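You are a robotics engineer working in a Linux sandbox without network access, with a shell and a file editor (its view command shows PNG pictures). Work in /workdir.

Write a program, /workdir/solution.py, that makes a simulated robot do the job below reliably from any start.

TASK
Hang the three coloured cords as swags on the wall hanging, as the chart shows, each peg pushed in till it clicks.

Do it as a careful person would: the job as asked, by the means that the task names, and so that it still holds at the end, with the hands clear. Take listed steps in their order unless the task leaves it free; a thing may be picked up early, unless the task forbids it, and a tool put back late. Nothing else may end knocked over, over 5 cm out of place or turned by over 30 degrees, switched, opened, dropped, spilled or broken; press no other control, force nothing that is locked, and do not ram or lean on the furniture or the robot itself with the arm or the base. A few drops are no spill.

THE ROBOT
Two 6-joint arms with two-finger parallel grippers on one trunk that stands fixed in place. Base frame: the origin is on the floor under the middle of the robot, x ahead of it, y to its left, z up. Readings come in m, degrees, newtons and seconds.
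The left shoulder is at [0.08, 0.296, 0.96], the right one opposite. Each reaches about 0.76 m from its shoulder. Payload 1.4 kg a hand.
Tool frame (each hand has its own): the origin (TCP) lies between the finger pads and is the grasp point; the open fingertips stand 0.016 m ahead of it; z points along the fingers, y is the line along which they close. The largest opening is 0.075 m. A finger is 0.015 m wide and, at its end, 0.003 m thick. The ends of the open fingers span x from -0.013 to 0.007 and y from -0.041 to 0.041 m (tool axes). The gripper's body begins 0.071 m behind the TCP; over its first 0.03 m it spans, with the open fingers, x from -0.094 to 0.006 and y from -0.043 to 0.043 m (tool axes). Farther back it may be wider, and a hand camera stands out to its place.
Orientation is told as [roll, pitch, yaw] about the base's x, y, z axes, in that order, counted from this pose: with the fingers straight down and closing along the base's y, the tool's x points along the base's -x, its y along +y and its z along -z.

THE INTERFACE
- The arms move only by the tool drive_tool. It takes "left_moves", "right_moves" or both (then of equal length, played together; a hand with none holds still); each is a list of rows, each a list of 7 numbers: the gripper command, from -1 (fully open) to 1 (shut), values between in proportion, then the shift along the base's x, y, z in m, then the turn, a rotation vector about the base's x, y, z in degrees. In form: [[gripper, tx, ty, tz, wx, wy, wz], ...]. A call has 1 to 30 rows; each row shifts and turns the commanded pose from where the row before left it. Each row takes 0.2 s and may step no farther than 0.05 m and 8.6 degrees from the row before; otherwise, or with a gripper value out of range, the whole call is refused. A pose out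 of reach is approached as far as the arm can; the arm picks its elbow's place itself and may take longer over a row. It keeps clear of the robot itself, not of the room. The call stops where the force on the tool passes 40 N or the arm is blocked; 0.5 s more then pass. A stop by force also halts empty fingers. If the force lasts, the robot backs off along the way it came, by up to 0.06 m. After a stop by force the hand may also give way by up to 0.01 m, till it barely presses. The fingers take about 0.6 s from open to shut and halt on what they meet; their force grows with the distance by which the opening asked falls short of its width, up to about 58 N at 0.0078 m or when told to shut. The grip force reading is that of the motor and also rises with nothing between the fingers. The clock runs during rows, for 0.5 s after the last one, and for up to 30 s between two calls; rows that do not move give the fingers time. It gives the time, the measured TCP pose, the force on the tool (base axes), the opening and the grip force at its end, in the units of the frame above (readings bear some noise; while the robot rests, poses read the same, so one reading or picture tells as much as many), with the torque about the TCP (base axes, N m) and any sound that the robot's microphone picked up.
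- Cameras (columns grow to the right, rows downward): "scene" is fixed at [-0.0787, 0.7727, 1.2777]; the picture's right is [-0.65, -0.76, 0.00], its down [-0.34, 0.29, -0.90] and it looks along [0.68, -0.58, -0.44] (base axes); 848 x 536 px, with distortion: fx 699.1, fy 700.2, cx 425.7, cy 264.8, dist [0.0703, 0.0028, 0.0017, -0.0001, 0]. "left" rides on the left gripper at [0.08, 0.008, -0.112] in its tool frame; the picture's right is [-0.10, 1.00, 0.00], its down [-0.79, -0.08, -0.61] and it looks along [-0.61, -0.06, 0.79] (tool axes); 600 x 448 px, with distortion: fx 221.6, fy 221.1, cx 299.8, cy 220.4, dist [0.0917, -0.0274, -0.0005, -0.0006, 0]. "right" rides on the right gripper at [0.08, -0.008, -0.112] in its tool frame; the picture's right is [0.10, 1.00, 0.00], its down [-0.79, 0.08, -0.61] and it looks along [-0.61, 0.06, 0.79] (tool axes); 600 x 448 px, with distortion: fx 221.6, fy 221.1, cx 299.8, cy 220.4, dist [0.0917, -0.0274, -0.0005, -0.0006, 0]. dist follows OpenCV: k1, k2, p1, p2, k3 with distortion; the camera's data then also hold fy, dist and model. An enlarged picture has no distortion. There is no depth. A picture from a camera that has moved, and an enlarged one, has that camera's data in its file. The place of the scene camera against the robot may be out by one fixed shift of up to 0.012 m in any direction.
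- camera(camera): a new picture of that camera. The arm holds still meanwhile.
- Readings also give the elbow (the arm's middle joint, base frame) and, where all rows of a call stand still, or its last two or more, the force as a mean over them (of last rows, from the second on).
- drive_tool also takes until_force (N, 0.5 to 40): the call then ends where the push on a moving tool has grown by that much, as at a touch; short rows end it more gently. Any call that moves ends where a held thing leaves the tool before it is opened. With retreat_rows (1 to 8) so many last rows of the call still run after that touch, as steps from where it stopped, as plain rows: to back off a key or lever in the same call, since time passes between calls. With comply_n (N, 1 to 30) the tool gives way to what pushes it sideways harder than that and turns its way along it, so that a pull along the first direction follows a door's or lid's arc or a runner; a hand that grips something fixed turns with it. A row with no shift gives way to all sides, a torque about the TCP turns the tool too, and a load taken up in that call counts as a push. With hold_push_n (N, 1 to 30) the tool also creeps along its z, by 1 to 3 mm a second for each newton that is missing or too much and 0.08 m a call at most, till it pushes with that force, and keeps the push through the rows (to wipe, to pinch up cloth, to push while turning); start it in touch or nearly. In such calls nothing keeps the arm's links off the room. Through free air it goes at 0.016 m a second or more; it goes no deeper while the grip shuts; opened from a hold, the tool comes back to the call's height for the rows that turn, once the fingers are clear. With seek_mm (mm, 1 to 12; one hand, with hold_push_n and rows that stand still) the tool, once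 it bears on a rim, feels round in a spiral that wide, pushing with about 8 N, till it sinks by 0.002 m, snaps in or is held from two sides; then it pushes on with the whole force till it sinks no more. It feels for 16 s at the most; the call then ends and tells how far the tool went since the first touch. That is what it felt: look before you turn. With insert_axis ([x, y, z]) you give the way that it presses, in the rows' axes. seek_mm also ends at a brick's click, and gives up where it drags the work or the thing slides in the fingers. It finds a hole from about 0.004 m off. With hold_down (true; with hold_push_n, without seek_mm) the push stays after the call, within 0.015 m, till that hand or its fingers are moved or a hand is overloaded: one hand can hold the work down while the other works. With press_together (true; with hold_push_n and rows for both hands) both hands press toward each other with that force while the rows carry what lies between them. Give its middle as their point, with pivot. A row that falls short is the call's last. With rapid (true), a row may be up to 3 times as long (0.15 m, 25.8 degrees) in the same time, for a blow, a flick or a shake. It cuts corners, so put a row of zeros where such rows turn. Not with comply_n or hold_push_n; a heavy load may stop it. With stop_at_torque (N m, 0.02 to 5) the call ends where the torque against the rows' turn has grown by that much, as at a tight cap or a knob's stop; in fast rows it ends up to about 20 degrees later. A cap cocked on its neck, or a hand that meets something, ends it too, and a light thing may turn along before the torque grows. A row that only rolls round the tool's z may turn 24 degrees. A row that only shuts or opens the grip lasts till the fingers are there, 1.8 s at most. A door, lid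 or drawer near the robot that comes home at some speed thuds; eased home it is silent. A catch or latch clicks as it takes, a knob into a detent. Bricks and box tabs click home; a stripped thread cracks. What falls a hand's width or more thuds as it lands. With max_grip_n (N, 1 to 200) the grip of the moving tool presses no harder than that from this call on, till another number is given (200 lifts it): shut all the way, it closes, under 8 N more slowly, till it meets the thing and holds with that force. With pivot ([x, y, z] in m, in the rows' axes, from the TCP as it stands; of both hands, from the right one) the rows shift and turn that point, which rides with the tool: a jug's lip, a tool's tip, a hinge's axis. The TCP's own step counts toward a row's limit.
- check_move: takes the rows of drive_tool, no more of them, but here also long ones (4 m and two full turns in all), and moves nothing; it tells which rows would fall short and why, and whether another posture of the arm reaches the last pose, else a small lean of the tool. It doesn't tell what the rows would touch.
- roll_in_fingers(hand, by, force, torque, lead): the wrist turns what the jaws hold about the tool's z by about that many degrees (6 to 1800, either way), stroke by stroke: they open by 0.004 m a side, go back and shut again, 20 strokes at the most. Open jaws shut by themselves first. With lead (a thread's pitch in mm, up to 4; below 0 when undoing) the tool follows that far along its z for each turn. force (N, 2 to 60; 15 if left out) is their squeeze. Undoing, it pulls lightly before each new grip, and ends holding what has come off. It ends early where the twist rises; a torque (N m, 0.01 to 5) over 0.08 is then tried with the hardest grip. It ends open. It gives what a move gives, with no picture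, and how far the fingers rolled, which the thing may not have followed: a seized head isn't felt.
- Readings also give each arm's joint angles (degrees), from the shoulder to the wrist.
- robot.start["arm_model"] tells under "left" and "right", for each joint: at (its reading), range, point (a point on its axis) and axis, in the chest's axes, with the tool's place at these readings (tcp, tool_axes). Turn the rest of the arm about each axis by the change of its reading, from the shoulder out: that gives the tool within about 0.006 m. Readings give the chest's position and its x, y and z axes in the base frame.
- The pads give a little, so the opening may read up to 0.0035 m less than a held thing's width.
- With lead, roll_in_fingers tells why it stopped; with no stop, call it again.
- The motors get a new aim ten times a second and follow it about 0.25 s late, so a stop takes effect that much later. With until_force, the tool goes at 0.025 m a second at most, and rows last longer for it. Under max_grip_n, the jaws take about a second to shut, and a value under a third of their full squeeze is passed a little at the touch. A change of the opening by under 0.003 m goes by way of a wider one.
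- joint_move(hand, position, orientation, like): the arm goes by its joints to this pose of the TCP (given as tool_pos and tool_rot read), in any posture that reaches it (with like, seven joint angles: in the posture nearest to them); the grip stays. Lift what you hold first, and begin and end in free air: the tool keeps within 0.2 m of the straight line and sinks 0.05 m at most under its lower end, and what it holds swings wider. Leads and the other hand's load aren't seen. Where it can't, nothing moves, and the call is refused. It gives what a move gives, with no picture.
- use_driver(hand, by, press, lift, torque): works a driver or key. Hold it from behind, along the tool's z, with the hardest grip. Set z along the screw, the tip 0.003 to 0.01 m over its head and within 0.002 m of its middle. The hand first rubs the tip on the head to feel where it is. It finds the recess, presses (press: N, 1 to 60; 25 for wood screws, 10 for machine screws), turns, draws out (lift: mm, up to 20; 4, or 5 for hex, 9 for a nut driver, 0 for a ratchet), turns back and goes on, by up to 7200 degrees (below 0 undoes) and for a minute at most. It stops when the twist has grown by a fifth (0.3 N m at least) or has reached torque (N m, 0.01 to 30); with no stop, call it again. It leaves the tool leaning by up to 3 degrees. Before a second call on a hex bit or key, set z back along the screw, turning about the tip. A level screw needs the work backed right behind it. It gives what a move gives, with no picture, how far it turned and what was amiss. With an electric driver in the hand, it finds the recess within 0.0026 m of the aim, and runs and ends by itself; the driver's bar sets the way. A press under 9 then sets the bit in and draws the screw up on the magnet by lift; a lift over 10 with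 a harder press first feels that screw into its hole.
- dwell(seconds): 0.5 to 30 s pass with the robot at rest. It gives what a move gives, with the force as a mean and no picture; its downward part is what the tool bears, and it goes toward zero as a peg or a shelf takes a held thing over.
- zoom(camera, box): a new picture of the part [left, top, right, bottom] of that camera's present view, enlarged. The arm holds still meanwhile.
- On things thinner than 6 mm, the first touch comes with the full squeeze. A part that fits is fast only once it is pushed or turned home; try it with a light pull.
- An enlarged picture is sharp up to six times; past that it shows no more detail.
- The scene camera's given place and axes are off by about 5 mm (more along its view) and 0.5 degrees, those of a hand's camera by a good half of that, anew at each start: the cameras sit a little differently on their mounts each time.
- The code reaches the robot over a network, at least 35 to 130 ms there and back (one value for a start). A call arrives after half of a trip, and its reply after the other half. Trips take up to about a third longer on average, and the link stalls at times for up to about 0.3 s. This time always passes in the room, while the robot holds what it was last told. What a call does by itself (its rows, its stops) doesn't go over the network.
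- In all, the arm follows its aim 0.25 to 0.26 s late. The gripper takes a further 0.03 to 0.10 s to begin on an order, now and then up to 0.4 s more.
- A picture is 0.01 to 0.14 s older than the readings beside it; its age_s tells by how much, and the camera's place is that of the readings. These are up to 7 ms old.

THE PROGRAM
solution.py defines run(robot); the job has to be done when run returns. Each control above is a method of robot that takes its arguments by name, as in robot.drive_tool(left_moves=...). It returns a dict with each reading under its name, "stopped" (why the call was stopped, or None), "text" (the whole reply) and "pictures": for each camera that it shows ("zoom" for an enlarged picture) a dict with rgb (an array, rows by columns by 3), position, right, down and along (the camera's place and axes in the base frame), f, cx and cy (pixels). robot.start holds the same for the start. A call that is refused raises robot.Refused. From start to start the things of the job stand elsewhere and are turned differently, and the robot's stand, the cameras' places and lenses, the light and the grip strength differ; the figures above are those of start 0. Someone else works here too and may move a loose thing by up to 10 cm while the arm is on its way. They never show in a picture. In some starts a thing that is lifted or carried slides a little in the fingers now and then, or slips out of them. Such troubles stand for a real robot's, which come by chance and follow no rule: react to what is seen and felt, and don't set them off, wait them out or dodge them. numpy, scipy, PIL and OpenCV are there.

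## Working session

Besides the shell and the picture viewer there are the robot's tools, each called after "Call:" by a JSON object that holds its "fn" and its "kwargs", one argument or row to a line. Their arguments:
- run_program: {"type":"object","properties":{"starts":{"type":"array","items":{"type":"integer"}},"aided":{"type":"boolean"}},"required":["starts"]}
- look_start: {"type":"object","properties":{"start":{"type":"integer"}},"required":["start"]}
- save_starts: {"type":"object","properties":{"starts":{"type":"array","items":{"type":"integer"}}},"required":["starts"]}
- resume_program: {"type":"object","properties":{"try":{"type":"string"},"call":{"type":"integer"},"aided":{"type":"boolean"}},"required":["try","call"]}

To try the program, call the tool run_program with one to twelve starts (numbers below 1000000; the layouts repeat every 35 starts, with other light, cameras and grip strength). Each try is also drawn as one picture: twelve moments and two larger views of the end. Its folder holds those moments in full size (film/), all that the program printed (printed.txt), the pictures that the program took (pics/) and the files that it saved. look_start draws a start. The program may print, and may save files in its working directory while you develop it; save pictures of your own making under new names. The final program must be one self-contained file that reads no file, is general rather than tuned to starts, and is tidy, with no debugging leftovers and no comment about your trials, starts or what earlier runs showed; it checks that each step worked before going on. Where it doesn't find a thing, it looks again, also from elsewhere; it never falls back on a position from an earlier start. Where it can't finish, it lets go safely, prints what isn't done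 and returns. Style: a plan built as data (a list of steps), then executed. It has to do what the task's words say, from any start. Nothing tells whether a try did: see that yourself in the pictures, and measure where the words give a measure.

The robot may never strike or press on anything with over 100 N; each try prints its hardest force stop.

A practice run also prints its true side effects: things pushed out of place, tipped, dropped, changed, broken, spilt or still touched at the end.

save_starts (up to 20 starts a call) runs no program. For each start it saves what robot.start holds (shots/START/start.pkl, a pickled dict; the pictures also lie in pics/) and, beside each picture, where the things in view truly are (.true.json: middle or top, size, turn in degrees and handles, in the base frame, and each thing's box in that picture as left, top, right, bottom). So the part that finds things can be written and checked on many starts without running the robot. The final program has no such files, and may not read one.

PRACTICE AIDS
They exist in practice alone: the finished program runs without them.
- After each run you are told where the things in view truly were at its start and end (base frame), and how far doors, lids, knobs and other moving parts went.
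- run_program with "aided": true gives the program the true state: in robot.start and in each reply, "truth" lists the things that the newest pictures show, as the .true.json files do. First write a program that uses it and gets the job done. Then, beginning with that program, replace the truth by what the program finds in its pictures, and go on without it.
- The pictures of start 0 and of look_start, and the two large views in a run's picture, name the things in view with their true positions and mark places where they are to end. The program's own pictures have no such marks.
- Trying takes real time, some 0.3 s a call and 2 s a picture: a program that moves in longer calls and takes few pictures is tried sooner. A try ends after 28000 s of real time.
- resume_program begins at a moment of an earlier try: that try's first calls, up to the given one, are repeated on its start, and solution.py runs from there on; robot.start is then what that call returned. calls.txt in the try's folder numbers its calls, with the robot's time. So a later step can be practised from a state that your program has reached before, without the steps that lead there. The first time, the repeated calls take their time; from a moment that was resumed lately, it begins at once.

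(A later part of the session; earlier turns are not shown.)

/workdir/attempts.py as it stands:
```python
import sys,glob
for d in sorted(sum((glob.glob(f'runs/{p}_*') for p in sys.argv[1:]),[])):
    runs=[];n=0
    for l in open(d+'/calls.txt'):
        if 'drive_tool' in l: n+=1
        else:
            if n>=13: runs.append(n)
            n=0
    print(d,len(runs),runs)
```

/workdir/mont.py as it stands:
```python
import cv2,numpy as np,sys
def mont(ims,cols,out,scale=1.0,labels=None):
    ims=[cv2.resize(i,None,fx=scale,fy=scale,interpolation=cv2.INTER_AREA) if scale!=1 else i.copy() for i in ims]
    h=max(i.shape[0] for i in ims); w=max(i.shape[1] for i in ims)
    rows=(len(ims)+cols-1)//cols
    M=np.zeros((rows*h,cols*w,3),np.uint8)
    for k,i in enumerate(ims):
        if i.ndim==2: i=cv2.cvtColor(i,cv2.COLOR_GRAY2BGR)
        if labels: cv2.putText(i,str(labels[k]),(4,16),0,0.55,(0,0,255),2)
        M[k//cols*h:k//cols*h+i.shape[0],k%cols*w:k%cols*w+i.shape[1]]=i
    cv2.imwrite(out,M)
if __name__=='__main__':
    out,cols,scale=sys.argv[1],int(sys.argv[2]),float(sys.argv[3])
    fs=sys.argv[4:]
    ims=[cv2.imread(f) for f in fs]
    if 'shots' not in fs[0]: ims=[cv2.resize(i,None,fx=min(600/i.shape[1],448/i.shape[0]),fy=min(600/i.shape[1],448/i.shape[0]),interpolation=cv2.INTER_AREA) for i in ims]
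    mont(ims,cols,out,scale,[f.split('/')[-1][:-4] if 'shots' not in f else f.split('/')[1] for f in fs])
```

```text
truly, parts that move: brown kit mailer left front ear turns from 90 (shut) to 0 (open) degrees: -0 at the start, -0 to -0 on the way, -0 at the end; brown kit mailer left inner wall turns from 90 (shut) to 0 (open) degrees: 0 at the start, 0 to 0 on the way, 0 at the end; brown kit mailer left wall top turns from 90 (shut) to 0 (open) degrees: 0 at the start, 0 to 0 on the way, 0 at the end; brown kit mailer left outer wall turns from 90 (shut) to 0 (open) degrees: -0 at the start, -0 to -0 on the way, -0 at the end; brown kit mailer left back ear turns from 90 (shut) to 0 (open) degrees: 0 at the start, 0 to 0 on the way, 0 at the end; brown kit mailer left lid wing turns from 90 (shut) to 0 (open) degrees: 0 at the start, 0 to 0 on the way, 0 at the end
All three swags hang, and every peg has clicked.

start 1418: the program ran to its end; ended at 371 s after 260 calls; force stops 0; side effects: none; picture: runs/057_start1418/film.png
truly, at the start (base frame, m): orange swag cord middle [0.386, 0.464, 0.725]; orange cord peg middle [0.42, 0.538, 0.73], turned -56.0 degrees; orange cord peg middle [0.468, 0.468, 0.73], turned -56.0 degrees; green swag cord middle [0.592, -0.112, 0.725]; green cord peg middle [0.667, -0.08, 0.73], turned -98.0 degrees; green cord peg middle [0.655, -0.163, 0.73], turned -98.0 degrees; yellow swag cord middle [0.326, -0.213, 0.724]; yellow cord peg middle [0.384, -0.119, 0.73], turned -69.0 degrees; yellow cord peg middle [0.432, -0.246, 0.73], turned -69.0 degrees; brown kit mailer left front ear middle [0.373, -0.516, 0.721], turned to -0.0 degrees (shut 90.0, open 0.0); brown kit mailer left inner wall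 middle [0.455, -0.443, 0.721], turned to 0.0 degrees (shut 90.0, open 0.0); brown kit mailer left wall top middle [0.455, -0.475, 0.721], turned to 0.0 degrees (shut 90.0, open 0.0); brown kit mailer left outer wall middle [0.455, -0.507, 0.721], turned to -0.0 degrees (shut 90.0, open 0.0); brown kit mailer front wall middle [0.372, -0.63, 0.721], turned to 0.0 degrees (shut 90.0, open 0.0); bead tin middle [0.535, -0.36, 0.73], turned -90.0 degrees; brown kit mailer left back ear middle [0.537, -0.516, 0.721], turned to 0.0 degrees (shut 90.0, open 0.0)
truly, at the end (base frame, m): orange swag cord middle [0.394, 0.25, 0.811]; orange cord peg middle [0.457, 0.314, 0.825], turned -90.0 degrees; orange cord peg middle [0.457, 0.182, 0.825], turned -90.0 degrees; green swag cord middle [0.395, 0.07, 0.811]; green cord peg middle [0.457, 0.138, 0.825], turned -90.0 degrees; green cord peg middle [0.457, 0.006, 0.825], turned -90.0 degrees; yellow swag cord middle [0.385, 0.162, 0.811]; yellow cord peg middle [0.457, 0.27, 0.825], turned -90.0 degrees; yellow cord peg middle [0.457, 0.05, 0.825], turned -90.0 degrees; brown kit mailer left front ear middle [0.373, -0.516, 0.721], turned to -0.0 degrees (shut 90.0, open 0.0); brown kit mailer left wall top middle [0.455, -0.475, 0.721], turned to 0.0 degrees (shut 90.0, open 0.0); brown kit mailer left outer wall middle [0.455, -0.507, 0.721], turned to -0.0 degrees (shut 90.0, open 0.0); brown kit mailer left inner wall middle [0.455, -0.443, 0.721], turned to 0.0 degrees (shut 90.0, open 0.0); brown kit mailer front wall middle [0.372, -0.63, 0.721], turned to 0.0 degrees (shut 90.0, open 0.0); brown kit mailer middle [0.455, -0.63, 0.721], turned -90.0 degrees; brown kit mailer left back ear middle [0.537, -0.516,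 0.721], turned to 0.0 degrees (shut 90.0, open 0.0)
truly, parts that move: brown kit mailer left front ear turns from 90 (shut) to 0 (open) degrees: -0 at the start, -0 to -0 on the way, -0 at the end; brown kit mailer left inner wall turns from 90 (shut) to 0 (open) degrees: 0 at the start, 0 to 0 on the way, 0 at the end; brown kit mailer left wall top turns from 90 (shut) to 0 (open) degrees: 0 at the start, 0 to 0 on the way, 0 at the end; brown kit mailer left outer wall turns from 90 (shut) to 0 (open) degrees: -0 at the start, -0 to -0 on the way, -0 at the end; brown kit mailer front wall turns from 90 (shut) to 0 (open) degrees: 0 at the start, 0 to 0 on the way, 0 at the end; brown kit mailer left back ear turns from 90 (shut) to 0 (open) degrees: 0 at the start, 0 to 0 on the way, 0 at the end; brown kit mailer left lid wing turns from 90 (shut) to 0 (open) degrees: 0 at the start, 0 to 0 on the way, 0 at the end
All three swags hang, and every peg has clicked.

start 1420: the program ran to its end; ended at 377 s after 269 calls; force stops 0; side effects: none; picture: runs/057_start1420/film.png
truly, at the start (base frame, m): orange swag cord middle [0.521, 0.467, 0.725]; orange cord peg middle [0.583, 0.521, 0.73], turned -80.0 degrees; orange cord peg middle [0.597, 0.438, 0.73], turned -80.0 degrees; green swag cord middle [0.572, -0.197, 0.725]; green cord peg middle [0.614, -0.127, 0.73], turned -62.0 degrees; green cord peg middle [0.654, -0.201, 0.73], turned -62.0 degrees; yellow swag cord middle [0.421, -0.209, 0.724]; yellow cord peg middle [0.513, -0.146, 0.73], turned -93.0 degrees; yellow cord peg middle [0.505, -0.282, 0.73], turned -93.0 degrees; brown kit mailer left front ear middle [0.423, -0.516, 0.721], turned to -0.0 degrees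 (shut 90.0, open 0.0); brown kit mailer left inner wall middle [0.505, -0.443, 0.721], turned to 0.0 degrees (shut 90.0, open 0.0); brown kit mailer left wall top middle [0.505, -0.475, 0.721], turned to 0.0 degrees (shut 90.0, open 0.0); brown kit mailer left outer wall middle [0.505, -0.507, 0.721], turned to -0.0 degrees (shut 90.0, open 0.0); brown kit mailer front wall middle [0.422, -0.63, 0.721], turned to 0.0 degrees (shut 90.0, open 0.0); bead tin middle [0.585, -0.36, 0.73], turned -90.0 degrees; brown kit mailer middle [0.505, -0.63, 0.721], turned -90.0 degrees
truly, at the end (base frame, m): orange swag cord middle [0.444, 0.25, 0.812]; orange cord peg middle [0.507, 0.314, 0.825], turned -90.0 degrees; orange cord peg middle [0.507, 0.182, 0.825], turned -90.0 degrees; green swag cord middle [0.444, 0.071, 0.811]; green cord peg middle [0.507, 0.138, 0.825], turned -89.0 degrees; green cord peg middle [0.507, 0.006, 0.825], turned -90.0 degrees; yellow swag cord middle [0.435, 0.158, 0.811]; yellow cord peg middle [0.507, 0.27, 0.825], turned -89.0 degrees; yellow cord peg middle [0.507, 0.05, 0.825], turned -90.0 degrees; brown kit mailer left front ear middle [0.423, -0.516, 0.721], turned to -0.0 degrees (shut 90.0, open 0.0); brown kit mailer front wall middle [0.422, -0.63, 0.721], turned to 0.0 degrees (shut 90.0, open 0.0); brown kit mailer left wall top middle [0.505, -0.475, 0.721], turned to 0.0 degrees (shut 90.0, open 0.0); brown kit mailer left inner wall middle [0.505, -0.443, 0.721], turned to 0.0 degrees (shut 90.0, open 0.0); brown kit mailer left outer wall middle [0.505, -0.507, 0.721], turned to -0.0 degrees (shut 90.0, open 0.0); brown kit mailer middle [0.505, -0.63, 0.721], turned -90.0 degrees; brown kit mailer left back ear middle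 [0.587, -0.516, 0.721], turned to 0.0 degrees (shut 90.0, open 0.0)
truly, parts that move: brown kit mailer left front ear turns from 90 (shut) to 0 (open) degrees: -0 at the start, -0 to -0 on the way, -0 at the end; brown kit mailer left inner wall turns from 90 (shut) to 0 (open) degrees: 0 at the start, 0 to 0 on the way, 0 at the end; brown kit mailer left wall top turns from 90 (shut) to 0 (open) degrees: 0 at the start, 0 to 0 on the way, 0 at the end; brown kit mailer left outer wall turns from 90 (shut) to 0 (open) degrees: -0 at the start, -0 to -0 on the way, -0 at the end; brown kit mailer front wall turns from 90 (shut) to 0 (open) degrees: 0 at the start, 0 to 0 on the way, 0 at the end; brown kit mailer right front ear turns from 90 (shut) to 0 (open) degrees: -0 at the start, -0 to -0 on the way, -0 at the end; brown kit mailer left back ear turns from 90 (shut) to 0 (open) degrees: 0 at the start, 0 to 0 on the way, 0 at the end; brown kit mailer left lid wing turns from 90 (shut) to 0 (open) degrees: 0 at the start, 0 to 0 on the way, 0 at the end
All three swags hang, and every peg has clicked.

start 1421: the program ran to its end; ended at 377 s after 265 calls; force stops 0; side effects: none; picture: runs/057_start1421/film.png
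truly, at the start (base frame, m): orange swag cord middle [0.358, 0.293, 0.725]; orange cord peg middle [0.434, 0.323, 0.73], turned -99.0 degrees; orange cord peg middle [0.421, 0.24, 0.73], turned -99.0 degrees; green swag cord middle [0.652, -0.198, 0.725]; green cord peg middle [0.725, -0.162, 0.73], turned -94.0 degrees; green cord peg middle [0.719, -0.246, 0.73], turned -94.0 degrees; yellow swag cord middle [0.493, -0.204, 0.729]; yellow cord peg middle [0.571, -0.12, 0.73], turned -83.0 degrees; yellow cord peg middle [0.588, -0.255, 0.73], turned -83.0 degrees
truly, at the end (base frame, m): orange swag cord middle [0.394, 0.15, 0.814]; orange cord peg middle [0.457, 0.214, 0.825], turned -90.0 degrees; orange cord peg middle [0.457, 0.082, 0.825], turned -90.0 degrees; green swag cord middle [0.394, -0.03, 0.811]; green cord peg middle [0.457, 0.038, 0.825], turned -90.0 degrees; green cord peg middle [0.457, -0.094, 0.825], turned -90.0 degrees; yellow swag cord middle [0.386, 0.059, 0.813]; yellow cord peg middle [0.457, 0.17, 0.825], turned -89.0 degrees; yellow cord peg middle [0.457, -0.05, 0.825], turned -90.0 degrees; brown kit mailer left front ear middle [0.373, -0.616, 0.721], turned to -0.0 degrees (shut 90.0, open 0.0); brown kit mailer left inner wall middle [0.455, -0.543, 0.721], turned to 0.0 degrees (shut 90.0, open 0.0); brown kit mailer left wall top middle [0.455, -0.575, 0.721], turned to 0.0 degrees (shut 90.0, open 0.0); brown kit mailer left outer wall middle [0.455, -0.607, 0.721], turned to -0.0 degrees (shut 90.0, open 0.0); bead tin middle [0.535, -0.46, 0.73], turned -90.0 degrees; brown kit mailer front wall middle [0.372, -0.73, 0.721], turned to 0.0 degrees (shut 90.0, open 0.0); brown kit mailer left back ear middle [0.537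, -0.616, 0.721], turned to 0.0 degrees (shut 90.0, open 0.0)
truly, parts that move: brown kit mailer left front ear turns from 90 (shut) to 0 (open) degrees: -0 at the start, -0 to -0 on the way, -0 at the end; brown kit mailer left inner wall turns from 90 (shut) to 0 (open) degrees: 0 at the start, 0 to 0 on the way, 0 at the end; brown kit mailer left wall top turns from 90 (shut) to 0 (open) degrees: 0 at the start, 0 to 0 on the way, 0 at the end; brown kit mailer left outer wall turns from 90 (shut) to 0 (open) degrees: -0 at the start, -0 to -0 on the way, -0 at the end; brown kit mailer front wall turns from 90 (shut) to 0 (open) degrees: 0 at the start, 0 to 0 on the way, 0 at the end; brown kit mailer left back ear turns from 90 (shut) to 0 (open) degrees: 0 at the start, 0 to 0 on the way, 0 at the end; brown kit mailer left lid wing turns from 90 (shut) to 0 (open) degrees: 0 at the start, 0 to 0 on the way, 0 at the end
All three swags hang, and every peg has clicked.

start 1422: the program ran to its end; ended at 381 s after 267 calls; force stops 0; side effects: none; picture: runs/057_start1422/film.png
truly, at the start (base frame, m): orange swag cord middle [0.458, 0.495, 0.725]; orange cord peg middle [0.539, 0.487, 0.73], turned -127.0 degrees; orange cord peg middle [0.489, 0.42, 0.73], turned -127.0 degrees; green swag cord middle [0.577, -0.137, 0.725]; green cord peg middle [0.651, -0.104, 0.73], turned -97.0 degrees; green cord peg middle [0.641, -0.187, 0.73], turned -97.0 degrees; yellow swag cord middle [0.359, -0.135, 0.724]; yellow cord peg middle [0.469, -0.116, 0.73], turned -118.0 degrees; yellow cord peg middle [0.406, -0.237, 0.73], turned -118.0 degrees; brown kit mailer left front ear middle [0.373, -0.516, 0.721], turned to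 -0.0 degrees (shut 90.0, open 0.0); brown kit mailer left inner wall middle [0.455, -0.443, 0.721], turned to 0.0 degrees (shut 90.0, open 0.0); brown kit mailer left wall top middle [0.455, -0.475, 0.721], turned to 0.0 degrees (shut 90.0, open 0.0); brown kit mailer left outer wall middle [0.455, -0.507, 0.721], turned to -0.0 degrees (shut 90.0, open 0.0); brown kit mailer front wall middle [0.372, -0.63, 0.721], turned to 0.0 degrees (shut 90.0, open 0.0); bead tin middle [0.535, -0.36, 0.73], turned -90.0 degrees; brown kit mailer middle [0.455, -0.63, 0.721], turned -90.0 degrees
truly, at the end (base frame, m): orange swag cord middle [0.394, 0.25, 0.812]; orange cord peg middle [0.457, 0.314, 0.825], turned -90.0 degrees; orange cord peg middle [0.457, 0.182, 0.825], turned -90.0 degrees; green swag cord middle [0.394, 0.071, 0.811]; green cord peg middle [0.457, 0.138, 0.825], turned -89.0 degrees; green cord peg middle [0.457, 0.006, 0.825], turned -90.0 degrees; yellow swag cord middle [0.385, 0.162, 0.812]; yellow cord peg middle [0.457, 0.27, 0.825], turned -90.0 degrees; yellow cord peg middle [0.457, 0.05, 0.825], turned -91.0 degrees; brown kit mailer left front ear middle [0.373, -0.516, 0.721], turned to -0.0 degrees (shut 90.0, open 0.0); brown kit mailer front wall middle [0.372, -0.63, 0.721], turned to 0.0 degrees (shut 90.0, open 0.0); brown kit mailer left outer wall middle [0.455, -0.507, 0.721], turned to -0.0 degrees (shut 90.0, open 0.0); brown kit mailer left wall top middle [0.455, -0.475, 0.721], turned to 0.0 degrees (shut 90.0, open 0.0); brown kit mailer left inner wall middle [0.455, -0.443, 0.721], turned to 0.0 degrees (shut 90.0, open 0.0); brown kit mailer middle [0.455, -0.63, 0.721], turned -90.0 degrees; brown kit mailer right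 front ear middle [0.373, -0.744, 0.721], turned to -0.0 degrees (shut 90.0, open 0.0)
truly, parts that move: brown kit mailer left front ear turns from 90 (shut) to 0 (open) degrees: -0 at the start, -0 to -0 on the way, -0 at the end; brown kit mailer left inner wall turns from 90 (shut) to 0 (open) degrees: 0 at the start, 0 to 0 on the way, 0 at the end; brown kit mailer left wall top turns from 90 (shut) to 0 (open) degrees: 0 at the start, 0 to 0 on the way, 0 at the end; brown kit mailer left outer wall turns from 90 (shut) to 0 (open) degrees: -0 at the start, -0 to -0 on the way, -0 at the end; brown kit mailer front wall turns from 90 (shut) to 0 (open) degrees: 0 at the start, 0 to 0 on the way, 0 at the end; brown kit mailer left back ear turns from 90 (shut) to 0 (open) degrees: 0 at the start, 0 to 0 on the way, 0 at the end; brown kit mailer right front ear turns from 90 (shut) to 0 (open) degrees: -0 at the start, -0 to -0 on the way, -0 at the end; brown kit mailer left lid wing turns from 90 (shut) to 0 (open) degrees: 0 at the start, 0 to 0 on the way, 0 at the end
All three swags hang, and every peg has clicked.

start 1410: the program ran to its end; ended at 614 s after 421 calls; force stops 0; side effects: none; picture: runs/057_start1410/film.png
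truly, at the start (base frame, m): orange swag cord middle [0.124, 0.624, 0.725]; orange cord peg middle [0.094, 0.7, 0.73], turned -9.0 degrees; orange cord peg middle [0.177, 0.687, 0.73], turned -9.0 degrees; green swag cord middle [0.595, 0.215, 0.725]; green cord peg middle [0.651, 0.273, 0.73], turned -12.0 degrees; yellow swag cord middle [0.512, 0.109, 0.724]; yellow cord peg middle [0.472, 0.213, 0.73], turned -17.0 degrees; yellow cord peg middle [0.602, 0.173, 0.73], turned -17.0 degrees; brown kit mailer left front ear middle [0.735, -0.136, 0.721], turned to -0.0 degrees (shut 90.0, open 0.0)
truly, at the end (base frame, m): orange swag cord middle [0.211, 0.417, 0.812]; orange cord peg middle [0.207, 0.51, 0.825], turned -44.0 degrees; orange cord peg middle [0.3, 0.416, 0.825], turned -45.0 degrees; green swag cord middle [0.333, 0.298, 0.812]; green cord peg middle [0.332, 0.385, 0.825], turned -45.0 degrees; green cord peg middle [0.425, 0.292, 0.825], turned -45.0 degrees; yellow swag cord middle [0.264, 0.351, 0.812]; yellow cord peg middle [0.238, 0.479, 0.825], turned -45.0 degrees; yellow cord peg middle [0.394, 0.323, 0.825], turned -45.0 degrees; swag chart middle [0.508, 0.611, 0.822], turned -57.0 degrees
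truly, parts that move: brown kit mailer left front ear turns from 90 (shut) to 0 (open) degrees: -0 at the start, -0 to -0 on the way, -0 at the end; brown kit mailer left inner wall turns from 90 (shut) to 0 (open) degrees: 0 at the start, 0 to 0 on the way, 0 at the end; brown kit mailer left wall top turns from 90 (shut) to 0 (open) degrees: 0 at the start, 0 to 0 on the way, 0 at the end; brown kit mailer left back ear turns from 90 (shut) to 0 (open) degrees: 0 at the start, 0 to 0 on the way, 0 at the end; brown kit mailer left outer wall turns from 90 (shut) to 0 (open) degrees: -0 at the start, -0 to -0 on the way, -0 at the end
All three swags hang, and every peg has clicked.
```

```bash
cd /workdir && cp solution.py safe_057.py && python3 attempts.py 057 && python3 mont.py /tmp/m6.png 4 0.5 $(for s in 1400 1404 1409 1411 1413 1416 1417 1418 1420 1421 1422 1410; do ls runs/057_start$s/pics/*.png | tail -7 | head -1; done)
```

```text
runs/057_start1400 6 [19, 19, 18, 18, 19, 19]
runs/057_start1404 6 [15, 16, 20, 19, 21, 16]
runs/057_start1409 6 [17, 18, 18, 19, 19, 18]
runs/057_start1410 10 [16, 16, 18, 19, 18, 18, 18, 16, 18, 18]
runs/057_start1411 6 [19, 19, 19, 19, 18, 19]
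runs/057_start1413 7 [13, 16, 18, 16, 17, 18, 18]
runs/057_start1416 6 [17, 17, 20, 19, 18, 18]
runs/057_start1417 6 [18, 18, 20, 18, 18, 17]
runs/057_start1418 6 [18, 20, 19, 18, 20, 18]
runs/057_start1420 6 [19, 18, 19, 18, 20, 17]
runs/057_start1421 6 [19, 19, 19, 19, 18, 20]
runs/057_start1422 6 [18, 19, 18, 19, 19, 18]
```

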